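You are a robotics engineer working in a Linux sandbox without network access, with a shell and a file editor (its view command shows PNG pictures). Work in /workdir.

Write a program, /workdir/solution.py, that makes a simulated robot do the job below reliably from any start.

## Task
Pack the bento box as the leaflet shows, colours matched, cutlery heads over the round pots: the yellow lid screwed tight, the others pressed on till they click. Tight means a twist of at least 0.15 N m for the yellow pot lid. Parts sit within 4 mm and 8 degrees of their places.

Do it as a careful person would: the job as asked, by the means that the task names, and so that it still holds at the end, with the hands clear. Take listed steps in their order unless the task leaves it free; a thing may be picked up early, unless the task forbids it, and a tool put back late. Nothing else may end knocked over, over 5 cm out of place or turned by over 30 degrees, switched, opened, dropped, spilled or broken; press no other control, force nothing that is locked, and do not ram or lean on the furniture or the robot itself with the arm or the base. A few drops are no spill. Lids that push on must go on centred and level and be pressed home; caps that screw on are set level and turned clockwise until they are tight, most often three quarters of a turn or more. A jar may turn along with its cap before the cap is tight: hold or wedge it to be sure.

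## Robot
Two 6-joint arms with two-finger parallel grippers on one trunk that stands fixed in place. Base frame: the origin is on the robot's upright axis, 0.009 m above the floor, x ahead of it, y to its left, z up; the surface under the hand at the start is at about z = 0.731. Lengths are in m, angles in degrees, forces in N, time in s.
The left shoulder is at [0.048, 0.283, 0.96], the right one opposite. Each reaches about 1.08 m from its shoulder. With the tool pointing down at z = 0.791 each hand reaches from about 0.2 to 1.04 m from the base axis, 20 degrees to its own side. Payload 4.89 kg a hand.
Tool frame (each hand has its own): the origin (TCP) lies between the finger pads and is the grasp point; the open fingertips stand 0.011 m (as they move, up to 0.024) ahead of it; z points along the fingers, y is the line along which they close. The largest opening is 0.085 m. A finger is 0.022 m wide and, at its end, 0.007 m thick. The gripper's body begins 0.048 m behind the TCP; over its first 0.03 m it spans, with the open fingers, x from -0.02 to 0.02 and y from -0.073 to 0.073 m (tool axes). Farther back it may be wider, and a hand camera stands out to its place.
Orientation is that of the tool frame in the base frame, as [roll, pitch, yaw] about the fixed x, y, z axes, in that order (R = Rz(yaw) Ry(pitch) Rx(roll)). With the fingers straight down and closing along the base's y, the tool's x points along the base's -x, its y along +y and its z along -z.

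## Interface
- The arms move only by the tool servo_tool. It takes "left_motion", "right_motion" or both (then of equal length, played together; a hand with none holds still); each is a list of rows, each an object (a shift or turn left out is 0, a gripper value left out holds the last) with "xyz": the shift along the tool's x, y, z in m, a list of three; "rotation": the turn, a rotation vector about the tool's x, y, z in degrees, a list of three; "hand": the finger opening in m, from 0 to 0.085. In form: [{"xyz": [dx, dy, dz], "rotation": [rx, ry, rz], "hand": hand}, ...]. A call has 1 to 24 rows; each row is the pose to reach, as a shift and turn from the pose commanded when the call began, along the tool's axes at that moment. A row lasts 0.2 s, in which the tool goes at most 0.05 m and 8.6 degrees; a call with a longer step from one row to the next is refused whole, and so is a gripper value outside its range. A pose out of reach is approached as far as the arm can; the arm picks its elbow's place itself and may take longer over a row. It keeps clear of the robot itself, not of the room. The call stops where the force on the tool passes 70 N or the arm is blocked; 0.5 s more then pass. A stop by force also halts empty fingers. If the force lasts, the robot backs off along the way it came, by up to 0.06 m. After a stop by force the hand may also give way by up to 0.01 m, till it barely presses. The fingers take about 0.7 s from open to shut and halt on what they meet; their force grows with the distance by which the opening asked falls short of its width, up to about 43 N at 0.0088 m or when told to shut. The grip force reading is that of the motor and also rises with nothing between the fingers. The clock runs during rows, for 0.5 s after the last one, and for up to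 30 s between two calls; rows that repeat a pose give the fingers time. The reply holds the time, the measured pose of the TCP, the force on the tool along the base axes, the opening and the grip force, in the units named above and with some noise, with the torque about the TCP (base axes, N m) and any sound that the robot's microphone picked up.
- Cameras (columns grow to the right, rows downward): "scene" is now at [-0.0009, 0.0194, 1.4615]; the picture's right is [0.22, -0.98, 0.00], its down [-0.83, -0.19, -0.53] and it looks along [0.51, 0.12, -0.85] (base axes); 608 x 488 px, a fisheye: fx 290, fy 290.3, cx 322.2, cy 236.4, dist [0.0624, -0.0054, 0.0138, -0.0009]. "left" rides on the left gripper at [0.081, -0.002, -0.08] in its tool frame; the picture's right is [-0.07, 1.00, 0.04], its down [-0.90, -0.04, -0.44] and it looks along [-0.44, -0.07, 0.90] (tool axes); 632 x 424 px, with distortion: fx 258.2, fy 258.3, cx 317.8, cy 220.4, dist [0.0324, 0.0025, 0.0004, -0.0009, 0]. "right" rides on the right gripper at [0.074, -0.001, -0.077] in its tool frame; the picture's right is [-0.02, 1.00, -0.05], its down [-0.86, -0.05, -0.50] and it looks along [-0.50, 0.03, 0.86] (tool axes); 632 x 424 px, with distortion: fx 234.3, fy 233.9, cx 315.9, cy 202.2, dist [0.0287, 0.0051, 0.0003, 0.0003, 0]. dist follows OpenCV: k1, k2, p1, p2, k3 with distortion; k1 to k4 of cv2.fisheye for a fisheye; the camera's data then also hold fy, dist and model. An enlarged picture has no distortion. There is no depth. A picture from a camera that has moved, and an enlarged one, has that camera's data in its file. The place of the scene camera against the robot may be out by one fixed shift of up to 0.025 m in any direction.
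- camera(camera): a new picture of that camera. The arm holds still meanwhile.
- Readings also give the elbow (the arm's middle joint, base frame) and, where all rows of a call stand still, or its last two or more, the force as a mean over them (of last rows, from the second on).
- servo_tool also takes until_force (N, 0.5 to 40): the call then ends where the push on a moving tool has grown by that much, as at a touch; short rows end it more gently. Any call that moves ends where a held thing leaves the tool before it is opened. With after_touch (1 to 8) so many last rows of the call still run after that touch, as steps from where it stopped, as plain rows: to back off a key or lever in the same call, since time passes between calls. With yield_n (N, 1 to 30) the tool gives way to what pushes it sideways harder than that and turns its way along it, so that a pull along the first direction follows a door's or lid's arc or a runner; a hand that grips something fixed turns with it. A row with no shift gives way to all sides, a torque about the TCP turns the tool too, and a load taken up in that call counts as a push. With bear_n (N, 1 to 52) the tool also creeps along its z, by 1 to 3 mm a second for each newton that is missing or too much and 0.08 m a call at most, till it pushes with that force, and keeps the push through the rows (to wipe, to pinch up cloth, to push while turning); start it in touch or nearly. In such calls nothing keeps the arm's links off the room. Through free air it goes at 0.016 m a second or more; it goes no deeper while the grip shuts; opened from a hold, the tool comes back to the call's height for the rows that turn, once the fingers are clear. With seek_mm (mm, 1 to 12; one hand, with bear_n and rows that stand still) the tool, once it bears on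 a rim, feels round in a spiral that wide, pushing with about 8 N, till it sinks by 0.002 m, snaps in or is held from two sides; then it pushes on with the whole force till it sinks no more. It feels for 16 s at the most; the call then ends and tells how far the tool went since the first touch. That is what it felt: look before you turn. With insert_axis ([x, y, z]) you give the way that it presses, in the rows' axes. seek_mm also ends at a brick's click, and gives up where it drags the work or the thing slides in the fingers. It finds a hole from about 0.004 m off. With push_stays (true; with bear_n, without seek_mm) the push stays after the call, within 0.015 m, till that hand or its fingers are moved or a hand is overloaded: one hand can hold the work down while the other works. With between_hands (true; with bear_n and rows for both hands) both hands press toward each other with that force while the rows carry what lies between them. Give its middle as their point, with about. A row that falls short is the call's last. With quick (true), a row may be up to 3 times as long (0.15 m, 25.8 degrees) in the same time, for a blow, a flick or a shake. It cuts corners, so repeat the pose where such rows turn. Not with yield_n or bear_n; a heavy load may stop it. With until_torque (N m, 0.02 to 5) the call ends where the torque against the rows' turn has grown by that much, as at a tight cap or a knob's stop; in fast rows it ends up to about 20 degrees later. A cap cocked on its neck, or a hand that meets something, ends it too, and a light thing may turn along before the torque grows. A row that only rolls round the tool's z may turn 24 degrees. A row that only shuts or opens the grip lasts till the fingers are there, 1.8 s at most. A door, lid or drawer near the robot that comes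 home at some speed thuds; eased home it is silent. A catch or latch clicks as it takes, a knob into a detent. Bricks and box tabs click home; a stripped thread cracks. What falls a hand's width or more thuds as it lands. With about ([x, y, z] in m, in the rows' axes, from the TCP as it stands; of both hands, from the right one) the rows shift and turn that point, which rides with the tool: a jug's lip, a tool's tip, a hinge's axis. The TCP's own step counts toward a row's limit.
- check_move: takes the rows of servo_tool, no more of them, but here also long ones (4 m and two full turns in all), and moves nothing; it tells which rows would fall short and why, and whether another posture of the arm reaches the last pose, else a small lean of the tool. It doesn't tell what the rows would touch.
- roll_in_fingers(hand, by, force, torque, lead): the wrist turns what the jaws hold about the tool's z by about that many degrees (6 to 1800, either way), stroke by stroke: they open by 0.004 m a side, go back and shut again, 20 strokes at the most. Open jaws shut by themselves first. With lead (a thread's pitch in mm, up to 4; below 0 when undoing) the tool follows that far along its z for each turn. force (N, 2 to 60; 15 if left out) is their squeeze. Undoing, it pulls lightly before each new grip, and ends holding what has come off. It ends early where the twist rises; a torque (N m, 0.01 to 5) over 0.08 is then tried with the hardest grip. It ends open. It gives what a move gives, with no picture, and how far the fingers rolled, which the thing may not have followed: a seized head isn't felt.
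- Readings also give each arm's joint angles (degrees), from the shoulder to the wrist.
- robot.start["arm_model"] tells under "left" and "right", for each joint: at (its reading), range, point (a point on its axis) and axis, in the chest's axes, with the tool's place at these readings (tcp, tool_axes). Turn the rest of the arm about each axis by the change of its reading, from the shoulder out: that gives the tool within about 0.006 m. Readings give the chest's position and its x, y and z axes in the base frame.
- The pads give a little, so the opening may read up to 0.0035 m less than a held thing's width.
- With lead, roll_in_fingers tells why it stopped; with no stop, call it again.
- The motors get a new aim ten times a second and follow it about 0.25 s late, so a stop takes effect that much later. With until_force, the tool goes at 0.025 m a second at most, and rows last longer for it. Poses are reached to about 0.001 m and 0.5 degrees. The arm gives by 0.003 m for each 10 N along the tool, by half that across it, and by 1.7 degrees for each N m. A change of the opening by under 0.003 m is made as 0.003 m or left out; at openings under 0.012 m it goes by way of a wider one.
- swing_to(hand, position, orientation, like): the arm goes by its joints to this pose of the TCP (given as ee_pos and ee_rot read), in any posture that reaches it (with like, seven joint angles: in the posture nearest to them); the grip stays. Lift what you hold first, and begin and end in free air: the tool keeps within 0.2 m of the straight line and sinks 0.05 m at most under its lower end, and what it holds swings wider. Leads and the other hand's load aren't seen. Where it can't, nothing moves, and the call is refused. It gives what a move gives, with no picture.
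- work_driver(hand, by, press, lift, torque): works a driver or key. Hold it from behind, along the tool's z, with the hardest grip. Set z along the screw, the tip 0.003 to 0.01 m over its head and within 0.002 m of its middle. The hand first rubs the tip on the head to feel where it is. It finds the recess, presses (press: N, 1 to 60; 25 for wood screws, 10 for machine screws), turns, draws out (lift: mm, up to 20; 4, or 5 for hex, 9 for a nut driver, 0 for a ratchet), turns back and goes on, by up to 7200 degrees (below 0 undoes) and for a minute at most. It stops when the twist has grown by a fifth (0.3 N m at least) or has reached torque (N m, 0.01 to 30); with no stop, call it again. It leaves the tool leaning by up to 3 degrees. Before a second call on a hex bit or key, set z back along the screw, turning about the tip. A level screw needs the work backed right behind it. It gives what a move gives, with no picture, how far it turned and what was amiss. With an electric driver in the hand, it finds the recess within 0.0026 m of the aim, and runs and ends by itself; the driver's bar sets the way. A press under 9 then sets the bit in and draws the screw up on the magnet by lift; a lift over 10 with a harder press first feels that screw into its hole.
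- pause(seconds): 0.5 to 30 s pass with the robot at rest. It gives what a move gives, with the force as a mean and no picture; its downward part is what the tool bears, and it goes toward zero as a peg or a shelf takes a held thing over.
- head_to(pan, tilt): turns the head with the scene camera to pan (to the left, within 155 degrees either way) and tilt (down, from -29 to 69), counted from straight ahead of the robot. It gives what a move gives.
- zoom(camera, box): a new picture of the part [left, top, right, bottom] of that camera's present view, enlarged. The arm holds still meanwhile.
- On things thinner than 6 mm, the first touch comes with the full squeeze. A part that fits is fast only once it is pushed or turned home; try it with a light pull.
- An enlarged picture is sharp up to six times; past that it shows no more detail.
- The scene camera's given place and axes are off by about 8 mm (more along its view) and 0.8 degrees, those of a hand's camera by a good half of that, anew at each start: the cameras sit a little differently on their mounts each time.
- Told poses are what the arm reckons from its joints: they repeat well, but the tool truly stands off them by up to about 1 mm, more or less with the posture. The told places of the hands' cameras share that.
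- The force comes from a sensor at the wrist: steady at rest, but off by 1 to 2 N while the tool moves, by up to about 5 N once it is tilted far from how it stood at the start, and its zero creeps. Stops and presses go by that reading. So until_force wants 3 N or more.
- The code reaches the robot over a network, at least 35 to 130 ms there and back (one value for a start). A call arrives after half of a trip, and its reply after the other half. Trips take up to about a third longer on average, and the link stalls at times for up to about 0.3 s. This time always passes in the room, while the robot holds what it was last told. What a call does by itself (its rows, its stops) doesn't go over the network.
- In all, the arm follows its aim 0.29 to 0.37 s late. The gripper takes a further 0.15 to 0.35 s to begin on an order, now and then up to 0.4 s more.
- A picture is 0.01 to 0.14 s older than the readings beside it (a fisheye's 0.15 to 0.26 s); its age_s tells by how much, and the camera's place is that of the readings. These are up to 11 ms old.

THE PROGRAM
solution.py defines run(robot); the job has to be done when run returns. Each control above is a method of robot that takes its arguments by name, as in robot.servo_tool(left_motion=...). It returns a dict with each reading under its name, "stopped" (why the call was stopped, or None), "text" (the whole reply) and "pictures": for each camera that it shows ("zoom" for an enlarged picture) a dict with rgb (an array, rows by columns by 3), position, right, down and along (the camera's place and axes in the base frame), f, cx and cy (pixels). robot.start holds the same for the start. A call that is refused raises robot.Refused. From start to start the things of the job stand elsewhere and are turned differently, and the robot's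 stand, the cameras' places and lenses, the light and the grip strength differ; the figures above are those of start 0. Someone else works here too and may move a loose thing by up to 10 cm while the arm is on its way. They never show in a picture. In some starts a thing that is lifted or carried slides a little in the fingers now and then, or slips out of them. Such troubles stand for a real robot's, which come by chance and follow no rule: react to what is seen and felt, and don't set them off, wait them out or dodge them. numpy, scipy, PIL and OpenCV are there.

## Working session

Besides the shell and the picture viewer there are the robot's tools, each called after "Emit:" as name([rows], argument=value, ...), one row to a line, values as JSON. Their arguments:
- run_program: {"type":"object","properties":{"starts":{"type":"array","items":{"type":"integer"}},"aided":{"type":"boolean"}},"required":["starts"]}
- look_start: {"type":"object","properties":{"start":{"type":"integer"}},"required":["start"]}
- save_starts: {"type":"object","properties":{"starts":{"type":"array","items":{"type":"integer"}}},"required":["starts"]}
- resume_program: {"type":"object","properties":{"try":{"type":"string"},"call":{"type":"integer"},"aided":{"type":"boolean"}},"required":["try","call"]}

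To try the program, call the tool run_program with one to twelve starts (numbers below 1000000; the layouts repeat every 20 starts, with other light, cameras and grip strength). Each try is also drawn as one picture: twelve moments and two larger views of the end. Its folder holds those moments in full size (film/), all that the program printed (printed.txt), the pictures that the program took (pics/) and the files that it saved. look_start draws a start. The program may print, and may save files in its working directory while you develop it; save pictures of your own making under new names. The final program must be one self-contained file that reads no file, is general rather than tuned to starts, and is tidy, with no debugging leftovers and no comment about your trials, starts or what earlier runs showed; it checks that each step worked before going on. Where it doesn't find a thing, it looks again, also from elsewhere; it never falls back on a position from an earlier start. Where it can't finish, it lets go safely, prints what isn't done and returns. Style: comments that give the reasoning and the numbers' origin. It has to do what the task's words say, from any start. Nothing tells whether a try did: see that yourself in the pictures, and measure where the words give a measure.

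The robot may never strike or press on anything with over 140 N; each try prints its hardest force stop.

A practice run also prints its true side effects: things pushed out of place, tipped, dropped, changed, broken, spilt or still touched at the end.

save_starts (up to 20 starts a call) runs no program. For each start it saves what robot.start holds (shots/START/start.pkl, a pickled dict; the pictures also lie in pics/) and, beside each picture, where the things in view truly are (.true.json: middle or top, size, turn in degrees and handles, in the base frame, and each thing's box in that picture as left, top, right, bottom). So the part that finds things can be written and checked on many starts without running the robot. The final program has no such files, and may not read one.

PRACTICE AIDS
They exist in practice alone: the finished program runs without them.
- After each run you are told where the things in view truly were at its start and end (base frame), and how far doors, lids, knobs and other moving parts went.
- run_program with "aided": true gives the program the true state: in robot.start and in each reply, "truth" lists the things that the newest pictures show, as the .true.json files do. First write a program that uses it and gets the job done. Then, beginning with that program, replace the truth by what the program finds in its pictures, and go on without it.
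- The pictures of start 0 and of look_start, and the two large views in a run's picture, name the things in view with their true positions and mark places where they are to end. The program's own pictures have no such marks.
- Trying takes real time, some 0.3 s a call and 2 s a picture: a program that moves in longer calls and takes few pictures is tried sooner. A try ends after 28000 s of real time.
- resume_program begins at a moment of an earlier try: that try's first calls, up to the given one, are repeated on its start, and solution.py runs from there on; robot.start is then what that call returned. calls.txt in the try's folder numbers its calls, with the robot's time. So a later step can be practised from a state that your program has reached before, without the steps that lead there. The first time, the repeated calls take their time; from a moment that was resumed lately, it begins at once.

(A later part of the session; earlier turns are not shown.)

Emit:
run_program(starts=[147,148,149,152,153,157,158,160,162,163,164,165])

```text
start 147: the program ran to its end; ended at 1005 s after 547 calls; force stops 0; side effects: none; picture: runs/049_start147/film.png
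truly, at the start (base frame, m): bento box middle [0.543, 0.033, 0.785], turned 168.0 degrees; ice pack middle [0.355, 0.044, 0.77], turned 168.0 degrees; divider middle [0.352, -0.171, 0.776], turned -39.0 degrees; divider middle [0.329, -0.199, 0.776], turned -39.0 degrees; lettuce tub middle [0.55, -0.16, 0.767], turned 96.0 degrees; mince tub middle [0.717, -0.189, 0.767], turned -68.0 degrees; salsa pot middle [0.339, -0.429, 0.767], turned 164.0 degrees; dressing pot middle [0.43, -0.31, 0.767], turned -25.0 degrees; travel fork middle [0.343, 0.447, 0.753], turned -92.0 degrees; travel spoon middle [0.345, 0.263, 0.753], turned -104.0 degrees; cutlery rest middle [0.44, 0.3, 0.755], turned -91.0 degrees; green tub lid middle [0.53, -0.308, 0.754], turned 78.0 degrees; brown tub lid middle [0.454, -0.16, 0.754], turned -10.0 degrees; red pot lid middle [0.629, -0.287, 0.754], turned -143.0 degrees; yellow pot lid middle [0.619, -0.413, 0.754], turned 4.0 degrees; bento lid middle [0.588, 0.308, 0.766], turned -98.0 degrees
truly, at the end (base frame, m): bento box middle [0.547, 0.035, 0.785], turned 168.0 degrees; ice pack middle [0.548, 0.036, 0.775], turned 168.0 degrees; lettuce tub middle [0.597, -0.02, 0.771], turned 168.0 degrees; mince tub middle [0.615, 0.065, 0.771], turned -12.0 degrees; travel spoon middle [0.55, 0.048, 0.81], turned 169.0 degrees; cutlery rest middle [0.547, 0.034, 0.804], turned 168.0 degrees; green tub lid middle [0.597, -0.02, 0.788], turned -11.0 degrees; brown tub lid middle [0.615, 0.065, 0.788], turned -12.0 degrees; red pot lid middle [0.479, 0.005, 0.788], turned -64.0 degrees; bento lid middle [0.547, 0.035, 0.832], turned 168.0 degrees; divider rack middle [0.34, -0.185, 0.757], turned 141.0 degrees
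the salsa pot has to be set down for another grasp; trying again
left: [] calls 547 cpu 52

start 148: the program ran to its end; ended at 1004 s after 562 calls; force stops 0; side effects: none; picture: runs/049_start148/film.png
truly, at the start (base frame, m): bento box middle [0.706, -0.012, 0.769], turned -85.0 degrees; ice pack middle [0.538, 0.021, 0.754], turned -3.0 degrees; divider middle [0.643, -0.569, 0.759], turned 92.0 degrees; divider middle [0.682, -0.567, 0.759], turned -88.0 degrees; lettuce tub middle [0.483, -0.189, 0.75], turned -19.0 degrees; mince tub middle [0.556, -0.296, 0.75], turned 81.0 degrees; salsa pot middle [0.753, -0.535, 0.75], turned -82.0 degrees; dressing pot middle [0.535, -0.117, 0.75], turned -11.0 degrees; travel fork middle [0.475, 0.049, 0.735], turned 77.0 degrees; travel spoon middle [0.425, 0.326, 0.735], turned 99.0 degrees; cutlery rest middle [0.499, 0.269, 0.738], turned -92.0 degrees; green tub lid middle [0.506, -0.379, 0.736], turned -17.0 degrees; brown tub lid middle [0.503, -0.532, 0.736], turned -93.0 degrees; red pot lid middle [0.712, -0.399, 0.736], turned -109.0 degrees; yellow pot lid middle [0.721, -0.284, 0.736], turned 34.0 degrees; bento lid middle [0.68, 0.31, 0.749], turned -94.0 degrees
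truly, at the end (base frame, m): bento box middle [0.714, -0.087, 0.769], turned -87.0 degrees; ice pack middle [0.715, -0.087, 0.758], turned -87.0 degrees; divider middle [0.71, -0.025, 0.758], turned -86.0 degrees; lettuce tub middle [0.756, -0.022, 0.755], turned -87.0 degrees; mince tub middle [0.664, -0.026, 0.755], turned -87.0 degrees; salsa pot middle [0.762, -0.147, 0.755], turned -79.0 degrees; dressing pot middle [0.672, -0.152, 0.755], turned -15.0 degrees; travel fork middle [0.728, -0.086, 0.795], turned -87.0 degrees; travel spoon middle [0.699, -0.088, 0.795], turned -87.0 degrees; cutlery rest middle [0.714, -0.087, 0.789], turned -87.0 degrees; green tub lid middle [0.756, -0.022, 0.773], turned -86.0 degrees; red pot lid middle [0.762, -0.147, 0.773], turned -106.0 degrees; yellow pot lid middle [0.672, -0.152, 0.773], turned -139.0 degrees; bento lid middle [0.714, -0.087, 0.818], turned 93.0 degrees; divider rack middle [0.662, -0.568, 0.74], turned -88.0 degrees
the divider slipped in the fingers; trying again
the box lid slipped in the fingers; trying again
left: [] calls 562 cpu 56

start 149: the program ran to its end; ended at 1027 s after 564 calls; force stops 0; side effects: none; picture: runs/049_start149/film.png
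truly, at the start (base frame, m): bento box middle [0.649, -0.123, 0.771], turned -98.0 degrees; ice pack middle [0.48, 0.03, 0.758], turned -161.0 degrees; divider middle [0.463, -0.553, 0.763], turned -74.0 degrees; divider middle [0.431, -0.562, 0.763], turned -74.0 degrees; lettuce tub middle [0.784, -0.225, 0.755], turned -91.0 degrees; mince tub middle [0.699, -0.356, 0.755], turned -72.0 degrees; salsa pot middle [0.442, -0.354, 0.755], turned -75.0 degrees; dressing pot middle [0.705, -0.429, 0.755], turned 114.0 degrees; travel fork middle [0.459, -0.161, 0.742], turned -115.0 degrees; travel spoon middle [0.478, 0.338, 0.742], turned -81.0 degrees; cutlery rest middle [0.53, 0.232, 0.744], turned -116.0 degrees; green tub lid middle [0.519, -0.319, 0.743], turned 10.0 degrees; brown tub lid middle [0.541, -0.406, 0.743], turned -79.0 degrees; red pot lid middle [0.863, -0.432, 0.743], turned -157.0 degrees; yellow pot lid middle [0.593, -0.595, 0.743], turned -141.0 degrees; bento lid middle [0.736, 0.219, 0.754], turned -123.0 degrees
truly, at the end (base frame, m): bento box middle [0.654, -0.122, 0.771], turned -98.0 degrees; ice pack middle [0.653, -0.121, 0.762], turned -98.0 degrees; lettuce tub middle [0.701, -0.074, 0.759], turned -99.0 degrees; mince tub middle [0.623, -0.062, 0.759], turned 81.0 degrees; salsa pot middle [0.685, -0.182, 0.759], turned -85.0 degrees; dressing pot middle [0.607, -0.17, 0.759], turned 149.0 degrees; travel fork middle [0.667, -0.123, 0.794], turned -99.0 degrees; travel spoon middle [0.642, -0.119, 0.794], turned -99.0 degrees; cutlery rest middle [0.654, -0.121, 0.789], turned -99.0 degrees; green tub lid middle [0.701, -0.074, 0.774], turned 81.0 degrees; brown tub lid middle [0.623, -0.062, 0.774], turned 81.0 degrees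; red pot lid middle [0.685, -0.182, 0.775], turned 150.0 degrees; bento lid middle [0.654, -0.122, 0.814], turned -99.0 degrees; divider rack middle [0.447, -0.558, 0.746], turned 106.0 degrees
the cutlery rest is no longer where it was seen; trying again
the fingers did not get round the cutlery rest; trying again
left: [] calls 564 cpu 72

start 152: the program ran to its end; ended at 1093 s after 567 calls; force stops 0; side effects: none; picture: runs/049_start152/film.png
truly, at the start (base frame, m): bento box middle [0.62, 0.082, 0.77], turned 18.0 degrees; ice pack middle [0.41, -0.021, 0.755], turned 13.0 degrees; divider middle [0.502, -0.219, 0.76], turned 141.0 degrees; divider middle [0.526, -0.189, 0.76], turned 141.0 degrees; lettuce tub middle [0.649, -0.153, 0.751], turned -82.0 degrees; mince tub middle [0.564, -0.105, 0.751], turned 48.0 degrees; salsa pot middle [0.731, -0.116, 0.751], turned -93.0 degrees; dressing pot middle [0.72, -0.032, 0.751], turned 43.0 degrees; travel fork middle [0.393, 0.192, 0.736], turned -85.0 degrees; travel spoon middle [0.342, 0.445, 0.736], turned 97.0 degrees; cutlery rest middle [0.469, 0.326, 0.738], turned -74.0 degrees; green tub lid middle [0.794, -0.189, 0.737], turned -148.0 degrees; brown tub lid middle [0.823, -0.364, 0.737], turned 2.0 degrees; red pot lid middle [0.609, -0.481, 0.737], turned 117.0 degrees; yellow pot lid middle [0.648, -0.257, 0.737], turned -103.0 degrees; bento lid middle [0.627, 0.4, 0.75], turned 99.0 degrees
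truly, at the end (base frame, m): bento box middle [0.622, 0.082, 0.77], turned 19.0 degrees; divider middle [0.683, 0.102, 0.759], turned -161.0 degrees; lettuce tub middle [0.547, 0.106, 0.756], turned 19.0 degrees; mince tub middle [0.577, 0.018, 0.756], turned 18.0 degrees; salsa pot middle [0.668, 0.145, 0.756], turned -164.0 degrees; dressing pot middle [0.698, 0.059, 0.756], turned 31.0 degrees; cutlery rest middle [0.622, 0.082, 0.79], turned 19.0 degrees; green tub lid middle [0.547, 0.106, 0.774], turned -162.0 degrees; brown tub lid middle [0.577, 0.018, 0.774], turned 18.0 degrees; yellow pot lid middle [0.698, 0.059, 0.774], turned -75.0 degrees; bento lid middle [0.622, 0.082, 0.819], turned -161.0 degrees; divider rack middle [0.514, -0.204, 0.741], turned -39.0 degrees
the salsa pot is no longer where it was seen; trying again
the spoon has to be set down for another grasp; trying again
left: [] calls 567 cpu 75

start 153: the program ran to its end; ended at 999 s after 560 calls; force stops 0; side effects: none; picture: runs/049_start153/film.png
truly, at the start (base frame, m): bento box middle [0.647, 0.074, 0.777], turned -65.0 degrees; ice pack middle [0.472, 0.232, 0.764], turned 10.0 degrees; divider middle [0.653, -0.121, 0.764], turned 75.0 degrees; divider middle [0.709, -0.117, 0.769], turned 74.0 degrees; lettuce tub middle [0.49, -0.274, 0.761], turned 54.0 degrees; mince tub middle [0.775, 0.118, 0.761], turned 90.0 degrees; salsa pot middle [0.513, -0.169, 0.761], turned 82.0 degrees; dressing pot middle [0.777, -0.119, 0.761], turned -56.0 degrees; travel fork middle [0.662, 0.24, 0.747], turned -3.0 degrees; travel spoon middle [0.465, 0.477, 0.747], turned 79.0 degrees; cutlery rest middle [0.522, 0.39, 0.75], turned -94.0 degrees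; green tub lid middle [0.513, -0.348, 0.748], turned 23.0 degrees; brown tub lid middle [0.704, -0.287, 0.748], turned 105.0 degrees; red pot lid middle [0.469, 0.024, 0.748], turned 120.0 degrees; yellow pot lid middle [0.625, -0.411, 0.748], turned 12.0 degrees; bento lid middle [0.725, 0.428, 0.76], turned 57.0 degrees
truly, at the end (base frame, m): bento box middle [0.651, 0.076, 0.777], turned -65.0 degrees; ice pack middle [0.652, 0.077, 0.768], turned 115.0 degrees; divider middle [0.675, 0.025, 0.768], turned -65.0 degrees; mince tub middle [0.59, 0.11, 0.765], turned 115.0 degrees; dressing pot middle [0.638, 0.008, 0.765], turned -46.0 degrees; travel fork middle [0.663, 0.081, 0.801], turned -65.0 degrees; travel spoon middle [0.639, 0.07, 0.801], turned -66.0 degrees; cutlery rest middle [0.651, 0.076, 0.795], turned -66.0 degrees; red pot lid middle [0.712, 0.042, 0.781], turned 153.0 degrees; bento lid middle [0.651, 0.076, 0.821], turned -66.0 degrees
the salsa pot slipped in the fingers; trying again
left: [] calls 560 cpu 89

start 157: the program ran to its end; ended at 1031 s after 588 calls; force stops 0; side effects: none; picture: runs/049_start157/film.png
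truly, at the start (base frame, m): bento box middle [0.604, -0.027, 0.784], turned -8.0 degrees; ice pack middle [0.39, -0.081, 0.77], turned -143.0 degrees; divider middle [0.638, -0.278, 0.775], turned 122.0 degrees; divider middle [0.67, -0.259, 0.775], turned 122.0 degrees; lettuce tub middle [0.517, -0.269, 0.767], turned -78.0 degrees; mince tub middle [0.326, -0.298, 0.767], turned -48.0 degrees; salsa pot middle [0.483, -0.44, 0.767], turned 44.0 degrees; dressing pot middle [0.361, -0.424, 0.767], turned -156.0 degrees; travel fork middle [0.375, 0.35, 0.752], turned 78.0 degrees; travel spoon middle [0.33, 0.104, 0.752], turned -89.0 degrees; cutlery rest middle [0.461, 0.242, 0.754], turned -98.0 degrees; green tub lid middle [0.568, -0.393, 0.753], turned -85.0 degrees; brown tub lid middle [0.41, -0.268, 0.753], turned -65.0 degrees; red pot lid middle [0.559, -0.578, 0.753], turned -57.0 degrees; yellow pot lid middle [0.766, -0.399, 0.753], turned -86.0 degrees; bento lid middle [0.658, 0.295, 0.766], turned 163.0 degrees
truly, at the end (base frame, m): bento box middle [0.606, -0.023, 0.784], turned -7.0 degrees; ice pack middle [0.607, -0.024, 0.774], turned -7.0 degrees; divider middle [0.667, -0.031, 0.774], turned 173.0 degrees; divider middle [0.547, -0.016, 0.774], turned 172.0 degrees; lettuce tub middle [0.552, 0.028, 0.771], turned -7.0 degrees; cutlery rest middle [0.607, -0.024, 0.803], turned -7.0 degrees; bento lid middle [0.606, -0.023, 0.831], turned 173.0 degrees; divider rack middle [0.654, -0.269, 0.756], turned -58.0 degrees
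the salsa pot slipped in the fingers; trying again
left: [] calls 588 cpu 58

start 158: the program ran to its end; ended at 1840 s after 1020 calls; force stops 0; side effects: bento case is still touched; picture: runs/049_start158/film.png
truly, at the start (base frame, m): bento box middle [0.584, 0.051, 0.776], turned -3.0 degrees; ice pack middle [0.299, 0.088, 0.762], turned 175.0 degrees; divider middle [0.369, -0.16, 0.762], turned 88.0 degrees; divider middle [0.425, -0.145, 0.767], turned 89.0 degrees; lettuce tub middle [0.477, -0.071, 0.759], turned -16.0 degrees; mince tub middle [0.537, -0.16, 0.759], turned -61.0 degrees; salsa pot middle [0.505, -0.339, 0.759], turned 162.0 degrees; dressing pot middle [0.495, -0.26, 0.759], turned -136.0 degrees; travel fork middle [0.318, 0.411, 0.745], turned 99.0 degrees; travel spoon middle [0.343, 0.185, 0.745], turned 98.0 degrees; cutlery rest middle [0.418, 0.112, 0.747], turned 96.0 degrees; green tub lid middle [0.694, -0.116, 0.746], turned -150.0 degrees; brown tub lid middle [0.409, -0.263, 0.746], turned -154.0 degrees; red pot lid middle [0.691, -0.347, 0.746], turned 36.0 degrees; yellow pot lid middle [0.33, -0.119, 0.746], turned -92.0 degrees; bento lid middle [0.576, 0.387, 0.758], turned 61.0 degrees
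truly, at the end (base frame, m): bento box middle [0.546, 0.099, 0.776], turned -7.0 degrees; ice pack middle [0.546, 0.098, 0.766], turned 173.0 degrees; divider middle [0.603, 0.092, 0.766], turned -7.0 degrees; divider middle [0.488, 0.106, 0.766], turned -7.0 degrees; lettuce tub middle [0.494, 0.147, 0.763], turned -7.0 degrees; mince tub middle [0.484, 0.064, 0.763], turned -7.0 degrees; travel fork middle [0.318, 0.411, 0.745], turned 99.0 degrees; travel spoon middle [0.343, 0.185, 0.745], turned 98.0 degrees; cutlery rest middle [0.403, 0.112, 0.747], turned 88.0 degrees; green tub lid middle [0.5, 0.148, 0.787], turned -175.0 degrees; brown tub lid middle [0.484, 0.064, 0.779], turned 174.0 degrees; red pot lid middle [0.608, 0.134, 0.779], turned 118.0 degrees; yellow pot lid middle [0.598, 0.051, 0.779], turned -100.0 degrees; bento lid middle [0.576, 0.387, 0.758], turned 61.0 degrees; divider rack middle [0.408, -0.145, 0.749], turned -91.0 degrees; leaflet middle [0.852, 0.119, 0.882], turned -88.0 degrees
the yellow lid is no longer where it was seen; trying again
the green lid slipped in the fingers; trying again
the green lid does not go in; trying again
the green lid does not go in; trying again
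the green lid does not go in; trying again
the green lid slipped in the fingers; trying again
the green lid is not where it was seen; trying again
the fingers did not get round the green lid; trying again
the fingers did not get round the green lid; trying again
the fingers did not get round the green lid; trying again
the fingers did not get round the green lid; trying again
the fingers did not get round the green lid; trying again
the fingers did not get round the green lid; trying again
the fingers did not get round the green lid; trying again
the fingers did not get round the green lid; trying again
gave up: the fingers did not get round the green lid
left: [['green lid'], ['cutlery rest'], ['spoon', 'fork'], ['box lid']] calls 1020 cpu 106

start 160: the program ran to its end; ended at 1056 s after 567 calls; force stops 0; side effects: none; picture: runs/049_start160/film.png
truly, at the start (base frame, m): bento box middle [0.504, 0.025, 0.769], turned -91.0 degrees; ice pack middle [0.371, -0.044, 0.754], turned 178.0 degrees; divider middle [0.541, -0.193, 0.76], turned 81.0 degrees; divider middle [0.578, -0.199, 0.76], turned 81.0 degrees; lettuce tub middle [0.671, -0.272, 0.751], turned 143.0 degrees; mince tub middle [0.34, -0.192, 0.751], turned -157.0 degrees; salsa pot middle [0.396, -0.312, 0.751], turned -88.0 degrees; dressing pot middle [0.668, -0.004, 0.751], turned 33.0 degrees; travel fork middle [0.345, 0.497, 0.736], turned -89.0 degrees; travel spoon middle [0.428, 0.261, 0.736], turned -77.0 degrees; cutlery rest middle [0.558, 0.434, 0.739], turned -11.0 degrees; green tub lid middle [0.474, -0.16, 0.737], turned -109.0 degrees; brown tub lid middle [0.717, -0.443, 0.737], turned 179.0 degrees; red pot lid middle [0.502, -0.358, 0.737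], turned -173.0 degrees; yellow pot lid middle [0.54, -0.463, 0.737], turned -97.0 degrees; bento lid middle [0.598, 0.269, 0.75], turned 3.0 degrees
truly, at the end (base frame, m): bento box middle [0.51, 0.026, 0.769], turned -91.0 degrees; divider middle [0.511, 0.088, 0.758], turned 89.0 degrees; divider middle [0.509, -0.034, 0.758], turned -90.0 degrees; lettuce tub middle [0.556, 0.088, 0.755], turned -90.0 degrees; dressing pot middle [0.465, -0.035, 0.755], turned 17.0 degrees; travel spoon middle [0.496, 0.026, 0.795], turned -91.0 degrees; cutlery rest middle [0.51, 0.026, 0.789], turned -90.0 degrees; green tub lid middle [0.556, 0.088, 0.773], turned -90.0 degrees; bento lid middle [0.51, 0.026, 0.817], turned 89.0 degrees; divider rack middle [0.56, -0.196, 0.741], turned -99.0 degrees
the ice pack is no longer where it was seen; trying again
the fingers did not get round the ice pack; trying again
the fingers did not get round the ice pack; trying again
left: [] calls 567 cpu 131

start 162: the program ran to its end; ended at 1043 s after 575 calls; force stops 0; side effects: none; picture: runs/049_start162/film.png
truly, at the start (base frame, m): bento box middle [0.68, 0.01, 0.769], turned -95.0 degrees; ice pack middle [0.539, 0.074, 0.754], turned 163.0 degrees; divider middle [0.487, -0.132, 0.759], turned -4.0 degrees; divider middle [0.496, -0.171, 0.759], turned -4.0 degrees; lettuce tub middle [0.61, -0.198, 0.751], turned 62.0 degrees; mince tub middle [0.81, -0.157, 0.751], turned -109.0 degrees; salsa pot middle [0.734, -0.363, 0.751], turned 88.0 degrees; dressing pot middle [0.72, -0.186, 0.751], turned 103.0 degrees; travel fork middle [0.5, 0.459, 0.736], turned -86.0 degrees; travel spoon middle [0.469, 0.129, 0.736], turned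 -105.0 degrees; cutlery rest middle [0.569, 0.324, 0.738], turned -99.0 degrees; green tub lid middle [0.512, -0.42, 0.737], turned 51.0 degrees; brown tub lid middle [0.56, -0.298, 0.737], turned 176.0 degrees; red pot lid middle [0.805, -0.439, 0.737], turned 3.0 degrees; yellow pot lid middle [0.722, -0.526, 0.737], turned 158.0 degrees; bento lid middle [0.751, 0.328, 0.75], turned 180.0 degrees
truly, at the end (base frame, m): bento box middle [0.681, 0.013, 0.769], turned -96.0 degrees; ice pack middle [0.68, 0.012, 0.758], turned 85.0 degrees; divider middle [0.687, 0.073, 0.758], turned 84.0 degrees; divider middle [0.675, -0.049, 0.758], turned 85.0 degrees; lettuce tub middle [0.732, 0.07, 0.755], turned 84.0 degrees; mince tub middle [0.642, 0.079, 0.755], turned -96.0 degrees; salsa pot middle [0.72, -0.054, 0.755], turned 83.0 degrees; dressing pot middle [0.63, -0.044, 0.755], turned 94.0 degrees; travel fork middle [0.696, 0.012, 0.795], turned -95.0 degrees; travel spoon middle [0.667, 0.014, 0.795], turned -95.0 degrees; cutlery rest middle [0.681, 0.012, 0.789], turned -95.0 degrees; brown tub lid middle [0.642, 0.079, 0.773], turned -96.0 degrees; red pot lid middle [0.72, -0.054, 0.773], turned -2.0 degrees; yellow pot lid middle [0.63, -0.044, 0.773], turned -65.0 degrees; bento lid middle [0.681, 0.013, 0.818], turned -96.0 degrees; divider rack middle [0.497, -0.152, 0.74], turned 176.0 degrees
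the ice pack slipped in the fingers; trying again
the yellow lid slipped in the fingers; trying again
left: [] calls 575 cpu 57

start 163: the program ran to its end; ended at 942 s after 543 calls; force stops 0; side effects: none; picture: runs/049_start163/film.png
truly, at the start (base frame, m): bento box middle [0.553, -0.025, 0.781], turned -167.0 degrees; ice pack middle [0.385, -0.187, 0.767], turned 164.0 degrees; divider middle [0.602, -0.279, 0.772], turned 105.0 degrees; divider middle [0.638, -0.269, 0.772], turned 105.0 degrees; lettuce tub middle [0.511, -0.275, 0.764], turned -92.0 degrees; mince tub middle [0.385, -0.336, 0.764], turned 157.0 degrees; salsa pot middle [0.643, -0.523, 0.764], turned 115.0 degrees; dressing pot middle [0.72, -0.229, 0.764], turned 30.0 degrees; travel fork middle [0.361, 0.277, 0.749], turned -103.0 degrees; travel spoon middle [0.338, 0.089, 0.749], turned -96.0 degrees; cutlery rest middle [0.425, 0.239, 0.751], turned -100.0 degrees; green tub lid middle [0.376, -0.476, 0.75], turned 119.0 degrees; brown tub lid middle [0.66, -0.441, 0.75], turned 24.0 degrees; red pot lid middle [0.469, -0.536, 0.75], turned 130.0 degrees; yellow pot lid middle [0.463, -0.609, 0.75], turned -99.0 degrees; bento lid middle [0.618, 0.205, 0.763], turned 178.0 degrees
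truly, at the end (base frame, m): bento box middle [0.556, -0.023, 0.781], turned -168.0 degrees; divider middle [0.616, -0.01, 0.771], turned -168.0 degrees; divider middle [0.497, -0.035, 0.771], turned -167.0 degrees; lettuce tub middle [0.625, -0.053, 0.768], turned -168.0 degrees; dressing pot middle [0.488, 0.008, 0.768], turned -49.0 degrees; brown tub lid middle [0.606, 0.034, 0.785], turned 13.0 degrees; bento lid middle [0.556, -0.023, 0.829], turned -167.0 degrees; divider rack middle [0.62, -0.274, 0.753], turned -75.0 degrees
the fork is no longer where it was seen; trying again
left: [] calls 543 cpu 51

start 164: the program ran to its end; ended at 1071 s after 567 calls; force stops 0; side effects: none; picture: runs/049_start164/film.png
truly, at the start (base frame, m): bento box middle [0.589, 0.079, 0.783], turned 105.0 degrees; ice pack middle [0.451, 0.013, 0.768], turned 21.0 degrees; divider middle [0.74, -0.12, 0.774], turned 88.0 degrees; divider middle [0.777, -0.121, 0.774], turned 88.0 degrees; lettuce tub middle [0.615, -0.111, 0.765], turned 60.0 degrees; mince tub middle [0.542, -0.211, 0.765], turned -15.0 degrees; salsa pot middle [0.768, 0.03, 0.765], turned 77.0 degrees; dressing pot middle [0.556, -0.428, 0.765], turned 49.0 degrees; travel fork middle [0.386, 0.455, 0.751], turned -84.0 degrees; travel spoon middle [0.399, 0.23, 0.751], turned 101.0 degrees; cutlery rest middle [0.529, 0.363, 0.753], turned -99.0 degrees; green tub lid middle [0.746, -0.262, 0.752], turned -85.0 degrees; brown tub lid middle [0.646, -0.238, 0.752], turned 178.0 degrees; red pot lid middle [0.527, -0.342, 0.752], turned 41.0 degrees; yellow pot lid middle [0.467, -0.116, 0.752], turned 91.0 degrees; bento lid middle [0.717, 0.413, 0.764], turned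 -1.0 degrees
truly, at the end (base frame, m): bento box middle [0.592, 0.08, 0.783], turned 105.0 degrees; ice pack middle [0.592, 0.08, 0.773], turned 105.0 degrees; divider middle [0.577, 0.137, 0.773], turned -74.0 degrees; divider middle [0.607, 0.022, 0.773], turned -76.0 degrees; lettuce tub middle [0.565, 0.011, 0.77], turned -75.0 degrees; mince tub middle [0.649, 0.033, 0.77], turned -75.0 degrees; salsa pot middle [0.534, 0.125, 0.77], turned 92.0 degrees; travel fork middle [0.578, 0.075, 0.807], turned 105.0 degrees; travel spoon middle [0.606, 0.082, 0.807], turned 105.0 degrees; cutlery rest middle [0.592, 0.079, 0.802], turned 105.0 degrees; green tub lid middle [0.565, 0.011, 0.786], turned -75.0 degrees; brown tub lid middle [0.649, 0.033, 0.786], turned 105.0 degrees; yellow pot lid middle [0.619, 0.149, 0.786], turned -146.0 degrees; bento lid middle [0.592, 0.08, 0.83], turned -75.0 degrees
the divider is not where it was seen; trying again
the divider is not where it was seen; trying again
left: [] calls 567 cpu 104

start 165: the program ran to its end; ended at 847 s after 409 calls; force stops 0; side effects: none; picture: runs/049_start165/film.png
truly, at the start (base frame, m): bento box middle [0.493, 0.083, 0.777], turned -100.0 degrees; ice pack middle [0.317, 0.048, 0.762], turned 4.0 degrees; divider middle [0.673, 0.099, 0.768], turned -111.0 degrees; divider middle [0.638, 0.112, 0.768], turned -111.0 degrees; lettuce tub middle [0.434, -0.171, 0.759], turned -175.0 degrees; mince tub middle [0.627, -0.139, 0.759], turned -131.0 degrees; salsa pot middle [0.377, -0.251, 0.759], turned 175.0 degrees; dressing pot middle [0.572, -0.288, 0.759], turned -53.0 degrees; travel fork middle [0.351, 0.226, 0.744], turned 86.0 degrees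; travel spoon middle [0.433, 0.355, 0.744], turned 83.0 degrees; cutlery rest middle [0.534, 0.378, 0.747], turned -101.0 degrees; green tub lid middle [0.47, -0.298, 0.745], turned -32.0 degrees; brown tub lid middle [0.378, -0.398, 0.745], turned 33.0 degrees; red pot lid middle [0.713, -0.354, 0.745], turned -32.0 degrees; yellow pot lid middle [0.624, -0.469, 0.745], turned -151.0 degrees; bento lid middle [0.731, 0.38, 0.758], turned 79.0 degrees
truly, at the end (base frame, m): bento box middle [0.606, 0.175, 0.777], turned -52.0 degrees; divider middle [0.742, 0.232, 0.772], turned -52.0 degrees; divider middle [0.716, 0.204, 0.768], turned -52.0 degrees; lettuce tub middle [0.434, -0.171, 0.759], turned -175.0 degrees; mince tub middle [0.627, -0.139, 0.759], turned -131.0 degrees; salsa pot middle [0.377, -0.251, 0.759], turned 175.0 degrees; dressing pot middle [0.572, -0.288, 0.759], turned -53.0 degrees; travel fork middle [0.351, 0.226, 0.744], turned 86.0 degrees; travel spoon middle [0.433, 0.355, 0.744], turned 83.0 degrees; cutlery rest middle [0.53, 0.386, 0.747], turned -103.0 degrees; green tub lid middle [0.47, -0.298, 0.745], turned -32.0 degrees; brown tub lid middle [0.378, -0.398, 0.745], turned 33.0 degrees; red pot lid middle [0.713, -0.354, 0.745], turned -32.0 degrees; yellow pot lid middle [0.624, -0.469, 0.745], turned -151.0 degrees; bento lid middle [0.738, 0.395, 0.758], turned 79.0 degrees; divider rack middle [0.733, 0.215, 0.749], turned 128.0 degrees
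the box is not where it was; trying again
the box is not where it was; trying again
the box is not where it was; trying again
the box is not where it was; trying again
the box is not where it was; trying again
the box is not where it was; trying again
the box is not where it was; trying again
the ice pack slipped in the fingers; trying again
the ice pack is not where it was seen; trying again
no ice pack is to be seen; trying again
no ice pack is to be seen; trying again
gave up: no ice pack is to be seen
left: [['ice pack'], ['divider', 'divider'], ['lettuce tub', 'mince tub', 'salsa pot', 'dressing pot'], ['green lid', 'brown lid', 'red lid', 'yellow lid'], ['cutlery rest'], ['spoon', 'fork'], ['box lid']] calls 409 cpu 216
```

```bash
cd /workdir && cat dev/v.sh dev/s.sh && wc -l runs/049_start165/detail.txt && W=170 sh dev/v.sh 049_165 0 110 | head -120
```

```text
# compact view of a run's detail: v.sh RUN FROM TO
awk -v a=${2:-0} -v b=${3:-9999} '{ if ($1 ~ /^[0-9]+$/) n=$1; if (n>=a && n<=b) print }' /workdir/runs/${1%_*}_start$(echo $1 | grep -q _ && echo ${1#*_} || echo "*")/detail.txt | grep -v "travel<\|<take .*/0 $\|rise<take" | sed "s/{'until_force': 4.0}//; s/  */ /g" | cut -c1-${W:-260}
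python3 /workdir/dev/sum.py $1 | grep "^##\|^!!\|scale\|NUDG\|SEEK\|LOW\|seen\|NO\|room -\|yellow" | sed "s/ | h\([0-9-]\)/ h\1/g" | cut -c1-250
368 runs/049_start165/detail.txt
16 l send<move<touch_floor<calibrate 3 p [487.5 72.6 870.4] [179.8 -0.1 170.0] F [0.4 0.1 0.4] T [-0.02 0.07 0.01] w 19.9/0 
17 l send<feel<touch_floor<calibrate 16 p [487.8 72.5 790.6] [179.8 -0.1 170.0] F [0.3 -0.5 0.5] T [0.05 0.04 0.03] w 19.9/0 
18 l send<feel<touch_floor<calibrate 24 {'until_force': 3.0} p [487.6 72.0 767.7] [179.8 -0.1 170.0] F [0.3 -0.3 0.4] T [0.04 0.06 0.00] w 19.9/0 stopped in row 19 
19 l send<move<touch_floor<calibrate 4 p [486.9 73.1 870.7] [179.8 -0.1 170.0] F [0.2 -0.3 -0.1] T [0.05 0.06 -0.02] w 19.9/0 
20 l send<move<touch_floor<calibrate 2 p [485.5 61.3 870.7] [-179.8 -0.1 170.0] F [0.4 0.1 0.3] T [-0.02 0.08 0.00] w 19.9/0 
21 l send<feel<touch_floor<calibrate 17 p [486.2 61.6 790.7] [-179.8 0.0 170.0] F [0.4 0.0 0.8] T [0.01 0.06 0.01] w 19.9/0 
22 l send<feel<touch_floor<calibrate 24 {'until_force': 3.0} p [485.8 61.0 767.7] [-179.8 0.0 170.0] F [-1.6 0.5 4.5] T [0.04 0.02 0.04] w 19.9/0 stopped in row 18 
23 l send<move<touch_floor<calibrate 4 p [485.2 61.4 870.6] [-179.8 0.0 170.0] F [0.2 0.2 -0.3] T [-0.04 0.05 0.00] w 19.9/0 
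37 r send<move<touch_floor<calibrate 3 p [487.4 76.4 878.4] [-180.0 0.0 169.6] F [0.4 0.3 0.0] T [-0.01 0.06 0.00] w 19.9/0 
38 r send<feel<touch_floor<calibrate 16 p [488.2 76.9 798.1] [-180.0 0.0 169.6] F [0.6 -0.6 -0.1] T [0.09 0.07 0.02] w 19.9/0 
39 r send<feel<touch_floor<calibrate 24 {'until_force': 3.0} p [487.9 76.9 768.2] [-180.0 0.0 169.6] F [-0.3 -0.5 0.9] T [0.07 -0.05 0.03] w 19.6/0 stopped in row 22 
40 r send<move<touch_floor<calibrate 5 p [487.6 77.0 878.4] [-180.0 0.0 169.6] F [0.3 -0.1 -0.6] T [0.04 0.03 -0.01] w 19.9/0 
41 r send<move<touch_floor<calibrate 2 p [485.2 65.0 878.3] [-180.0 0.0 169.6] F [0.0 -0.5 -0.4] T [0.10 0.01 -0.01] w 19.9/0 
42 r send<feel<touch_floor<calibrate 16 p [485.5 65.4 798.0] [-180.0 0.0 169.6] F [0.2 0.0 0.2] T [0.00 0.03 0.01] w 19.9/0 
43 r send<feel<touch_floor<calibrate 24 {'until_force': 3.0} p [485.5 65.3 768.3] [-180.0 0.0 169.6] F [-0.5 -0.2 0.1] T [0.05 -0.09 0.02] w 19.9/0 stopped in row 22 
44 r send<move<touch_floor<calibrate 5 p [485.4 65.2 878.1] [-180.0 0.0 169.6] F [-0.5 0.2 -0.7] T [-0.02 -0.07 -0.01] w 19.9/0 
==== state 52 left [['ice pack']] cpu 40
leaflet [727.1 -31.2] -6.000000000000001 0.2304857595931696
scale 1.0530 table 0.7397 ice pack [314 49] 94; lettuce tub [431 -171] 4; red lid [713 -359] 0; green lid [469 -301] 147; spoon [435 355] 83; mince tub [628 -142] 48; box
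 54 search ice pack [0.93 0.93 0.93 0.47] [317.8 47.8 739.7] 94.4
 56 search ice pack [0.92 0.92 0.92 0.51] [317.6 47.8 739.5] 94.4
== approach ice pack [317.6 47.8 739.7] 94.4 merit 8.1 room 16.0
 59 fit take ice pack 0.91 d [0.1 -0.1 0.0] [0.0 0.0 -0.0] at [317.7 47.9 739.7] 94.4
 56 fit take ice pack 0.92 d [-0.1 0.1 -0.4] [0.0 0.0 0.0] at [317.7 47.8 739.3] 94.4
61 l send<fingers<grips<take 2 p [317.9 48.2 789.0] [179.7 0.0 94.3] F [0.1 -0.2 0.6] T [-0.05 0.03 -0.01] w 25.2/34 
62 l send<move<rise<lift 5 p [317.5 48.4 809.0] [179.7 0.0 94.3] F [0.6 -0.1 -1.2] T [-0.02 0.09 -0.04] w 25.2/34 
63 l send<move<lift 7 p [317.8 48.9 875.3] [179.7 0.0 94.3] F [0.0 -0.1 -1.5] T [0.00 0.03 -0.04] w 25.2/33 
 65 fit find_box box 0.00 d [0.0 0.0 0.0] [0.0 0.0 0.0] at [493.6 82.8 739.7] -100.1
 66 search other [0.72 0.70 0.70 0.35 0.20 0.06] [606.7 174.8 739.6] 128.1
 69 fit find_box box 0.00 d [0.0 0.0 0.0] [0.0 0.0 0.0] at [493.6 82.8 739.7] -100.1
 70 search other [0.72 0.72 0.70 0.35 0.22 0.06] [606.7 174.8 739.6] 128.1
72 l send<fingers<grips<set_aside 2 p [482.1 84.7 875.4] [179.8 0.0 169.9] F [-1.0 -0.7 -0.4] T [-0.03 0.01 -0.07] w 25.5/34 
74 l send<move<put_down<set_aside 2 p [318.3 48.2 875.7] [179.7 0.0 94.6] F [0.4 -0.4 -1.2] T [0.06 0.06 -0.01] w 25.5/34 
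75 l send<feel<lower 3 p [318.2 48.4 863.5] [179.7 0.0 94.6] F [0.2 -0.5 -0.5] T [0.04 0.04 -0.01] w 25.5/34 
76 l send<feel<set_down<lower 24 p [318.4 48.0 828.5] [179.7 0.1 94.1] F [0.4 -0.1 -0.6] T [-0.02 0.08 0.00] w 25.5/33 
77 l send<feel<set_down<lower 24 p [317.9 47.9 804.5] [179.7 0.2 94.1] F [0.5 -0.3 0.5] T [-0.02 0.08 -0.02] w 25.5/34 stopped in row 19 
78 l send<bear<set_down<lower 8 {'bear_n': 8} p [318.0 47.9 804.5] [179.7 0.1 94.1] F [-0.4 0.9 5.9] T [-0.01 0.12 -0.01] w 25.5/34 
79 l send<relax<lower<put_down 3 p [318.0 47.9 804.5] [179.7 0.1 94.1] F [0.0 0.3 3.4] T [-0.02 0.09 -0.02] w 25.5/34 
80 l send<move<lower 3 p [319.2 48.7 808.0] [179.7 0.0 94.1] F [0.5 -0.4 -0.6] T [0.03 0.09 -0.03] w 25.5/33 
81 l send<feel<set_down<lower 16 p [319.2 48.7 804.5] [179.7 0.1 94.1] F [0.3 -0.4 0.0] T [0.01 0.04 -0.01] w 25.5/33 stopped in row 5 (
82 l send<bear<set_down<lower 8 {'bear_n': 8} p [319.3 48.7 804.5] [179.7 0.1 94.1] F [-1.1 1.5 8.4] T [-0.04 0.10 -0.07] w 25.5/34 
83 l send<relax<lower<put_down 3 p [319.2 48.7 804.5] [179.7 0.1 94.1] F [-0.2 0.2 2.4] T [0.10 0.11 0.00] w 25.5/34 
84 l send<move<lower 3 p [316.9 48.4 807.9] [179.7 0.1 94.6] F [0.6 0.0 -1.3] T [-0.03 0.10 -0.02] w 25.5/34 
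85 l send<feel<set_down<lower 16 p [316.8 48.5 804.6] [179.7 0.1 94.6] F [0.7 0.0 -0.1] T [-0.12 0.08 0.01] w 25.5/34 stopped in row 5 (
86 l send<bear<set_down<lower 8 {'bear_n': 8} p [316.8 48.4 804.6] [179.7 0.1 94.6] F [-0.5 1.0 5.7] T [-0.03 0.09 -0.02] w 25.5/35 
87 l send<relax<lower<put_down 3 p [316.8 48.4 804.6] [179.7 0.1 94.6] F [0.0 0.3 3.4] T [0.06 0.10 0.01] w 25.5/34 
88 l send<move<lower 3 p [317.8 49.4 807.6] [179.7 0.1 94.6] F [0.0 -0.2 -1.2] T [0.01 0.02 -0.02] w 25.2/34 
89 l send<feel<set_down<lower 16 p [318.1 50.2 804.6] [179.7 0.1 94.6] F [0.3 -0.5 0.6] T [-0.03 0.06 -0.02] w 25.2/34 stopped in row 5 (
90 l send<bear<set_down<lower 8 {'bear_n': 8} p [318.1 50.2 804.6] [179.7 0.1 94.6] F [-0.7 0.7 5.6] T [-0.07 0.06 -0.09] w 25.2/34 
91 l send<relax<lower<put_down 3 p [318.1 50.2 804.6] [179.7 0.1 94.6] F [-0.1 0.2 3.1] T [-0.09 0.04 -0.03] w 25.2/34 
92 l send<move<lower 3 p [318.1 47.1 807.6] [179.8 0.1 94.1] F [0.3 -0.1 -0.7] T [-0.02 0.07 -0.04] w 25.2/34 
93 l send<feel<set_down<lower 16 p [318.0 47.1 804.5] [179.8 0.1 94.1] F [0.0 0.3 1.5] T [-0.18 0.09 -0.05] w 25.2/34 stopped in row 5 (
94 l send<bear<set_down<lower 8 {'bear_n': 8} p [318.1 47.0 804.5] [179.8 0.1 94.1] F [-0.4 1.1 5.8] T [-0.16 0.09 -0.09] w 25.2/34 
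95 l send<relax<lower<put_down 3 p [318.1 46.9 804.5] [179.8 0.1 94.1] F [0.2 0.3 2.7] T [-0.16 0.06 -0.05] w 25.2/34 
96 l send<move<lower 3 p [318.8 49.2 807.9] [179.6 -0.4 94.1] F [0.2 -0.5 -1.2] T [0.05 0.04 -0.02] w 25.2/34 
97 l send<feel<set_down<lower 16 p [318.3 49.7 804.5] [179.6 -0.1 94.2] F [0.3 -0.5 0.1] T [0.04 0.05 0.01] w 25.2/34 stopped in row 5 (
98 l send<bear<set_down<lower 8 {'bear_n': 8} p [318.4 49.6 804.4] [179.6 -0.1 94.1] F [-1.2 0.3 7.1] T [0.20 0.07 0.08] w 25.2/34 
99 l send<relax<lower<put_down 3 p [318.4 49.6 804.4] [179.6 -0.1 94.1] F [-0.2 -0.3 1.3] T [0.12 0.03 0.01] w 25.2/34 
100 l send<move<lower 3 p [316.7 47.5 808.0] [179.6 -0.1 94.1] F [0.9 0.1 -1.2] T [-0.04 0.14 -0.04] w 25.2/34 
101 l send<feel<set_down<lower 17 p [316.4 46.5 804.3] [179.6 -0.1 94.1] F [-0.2 0.3 2.6] T [0.13 0.11 0.00] w 25.2/33 stopped in row 5 (
102 l send<bear<set_down<lower 8 {'bear_n': 8} p [316.7 47.0 804.3] [179.6 -0.1 94.1] F [-0.4 0.8 5.7] T [-0.05 0.10 -0.09] w 25.2/34 
103 l send<relax<lower<put_down 3 p [316.6 46.9 804.3] [179.6 -0.1 94.1] F [-0.1 0.0 3.7] T [0.11 0.09 0.04] w 25.2/34 
104 l send<move<lower 3 p [317.1 49.3 807.8] [179.7 -0.2 94.6] F [0.2 -0.3 -1.1] T [0.04 0.05 -0.02] w 25.2/34 
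105 l send<feel<set_down<lower 16 p [317.1 49.3 804.4] [179.7 -0.1 94.7] F [0.3 -0.4 -0.2] T [-0.04 0.02 -0.02] w 25.2/34 stopped in row 5 (
106 l send<bear<set_down<lower 8 {'bear_n': 8} p [317.2 49.3 804.4] [179.7 -0.1 94.6] F [-1.4 1.2 9.0] T [0.08 0.10 0.01] w 25.2/33 
107 l send<relax<lower<put_down 3 p [317.4 50.4 804.4] [179.7 -0.1 94.6] F [-0.7 0.2 2.6] T [0.20 0.06 0.02] w 25.2/34 
108 l send<move<lower 3 p [318.7 46.6 808.0] [179.7 -0.1 94.6] F [0.1 0.3 -1.0] T [-0.07 0.03 -0.04] w 25.2/34 
109 l send<feel<set_down<lower 17 p [319.0 46.5 804.3] [179.7 -0.1 94.7] F [0.6 0.1 0.2] T [-0.08 0.09 -0.03] w 25.2/34 stopped in row 5 (
110 l send<bear<set_down<lower 8 {'bear_n': 8} p [319.4 46.4 804.3] [179.7 -0.1 94.2] F [-0.9 1.4 8.8] T [0.03 0.11 -0.01] w 25.2/34 
```

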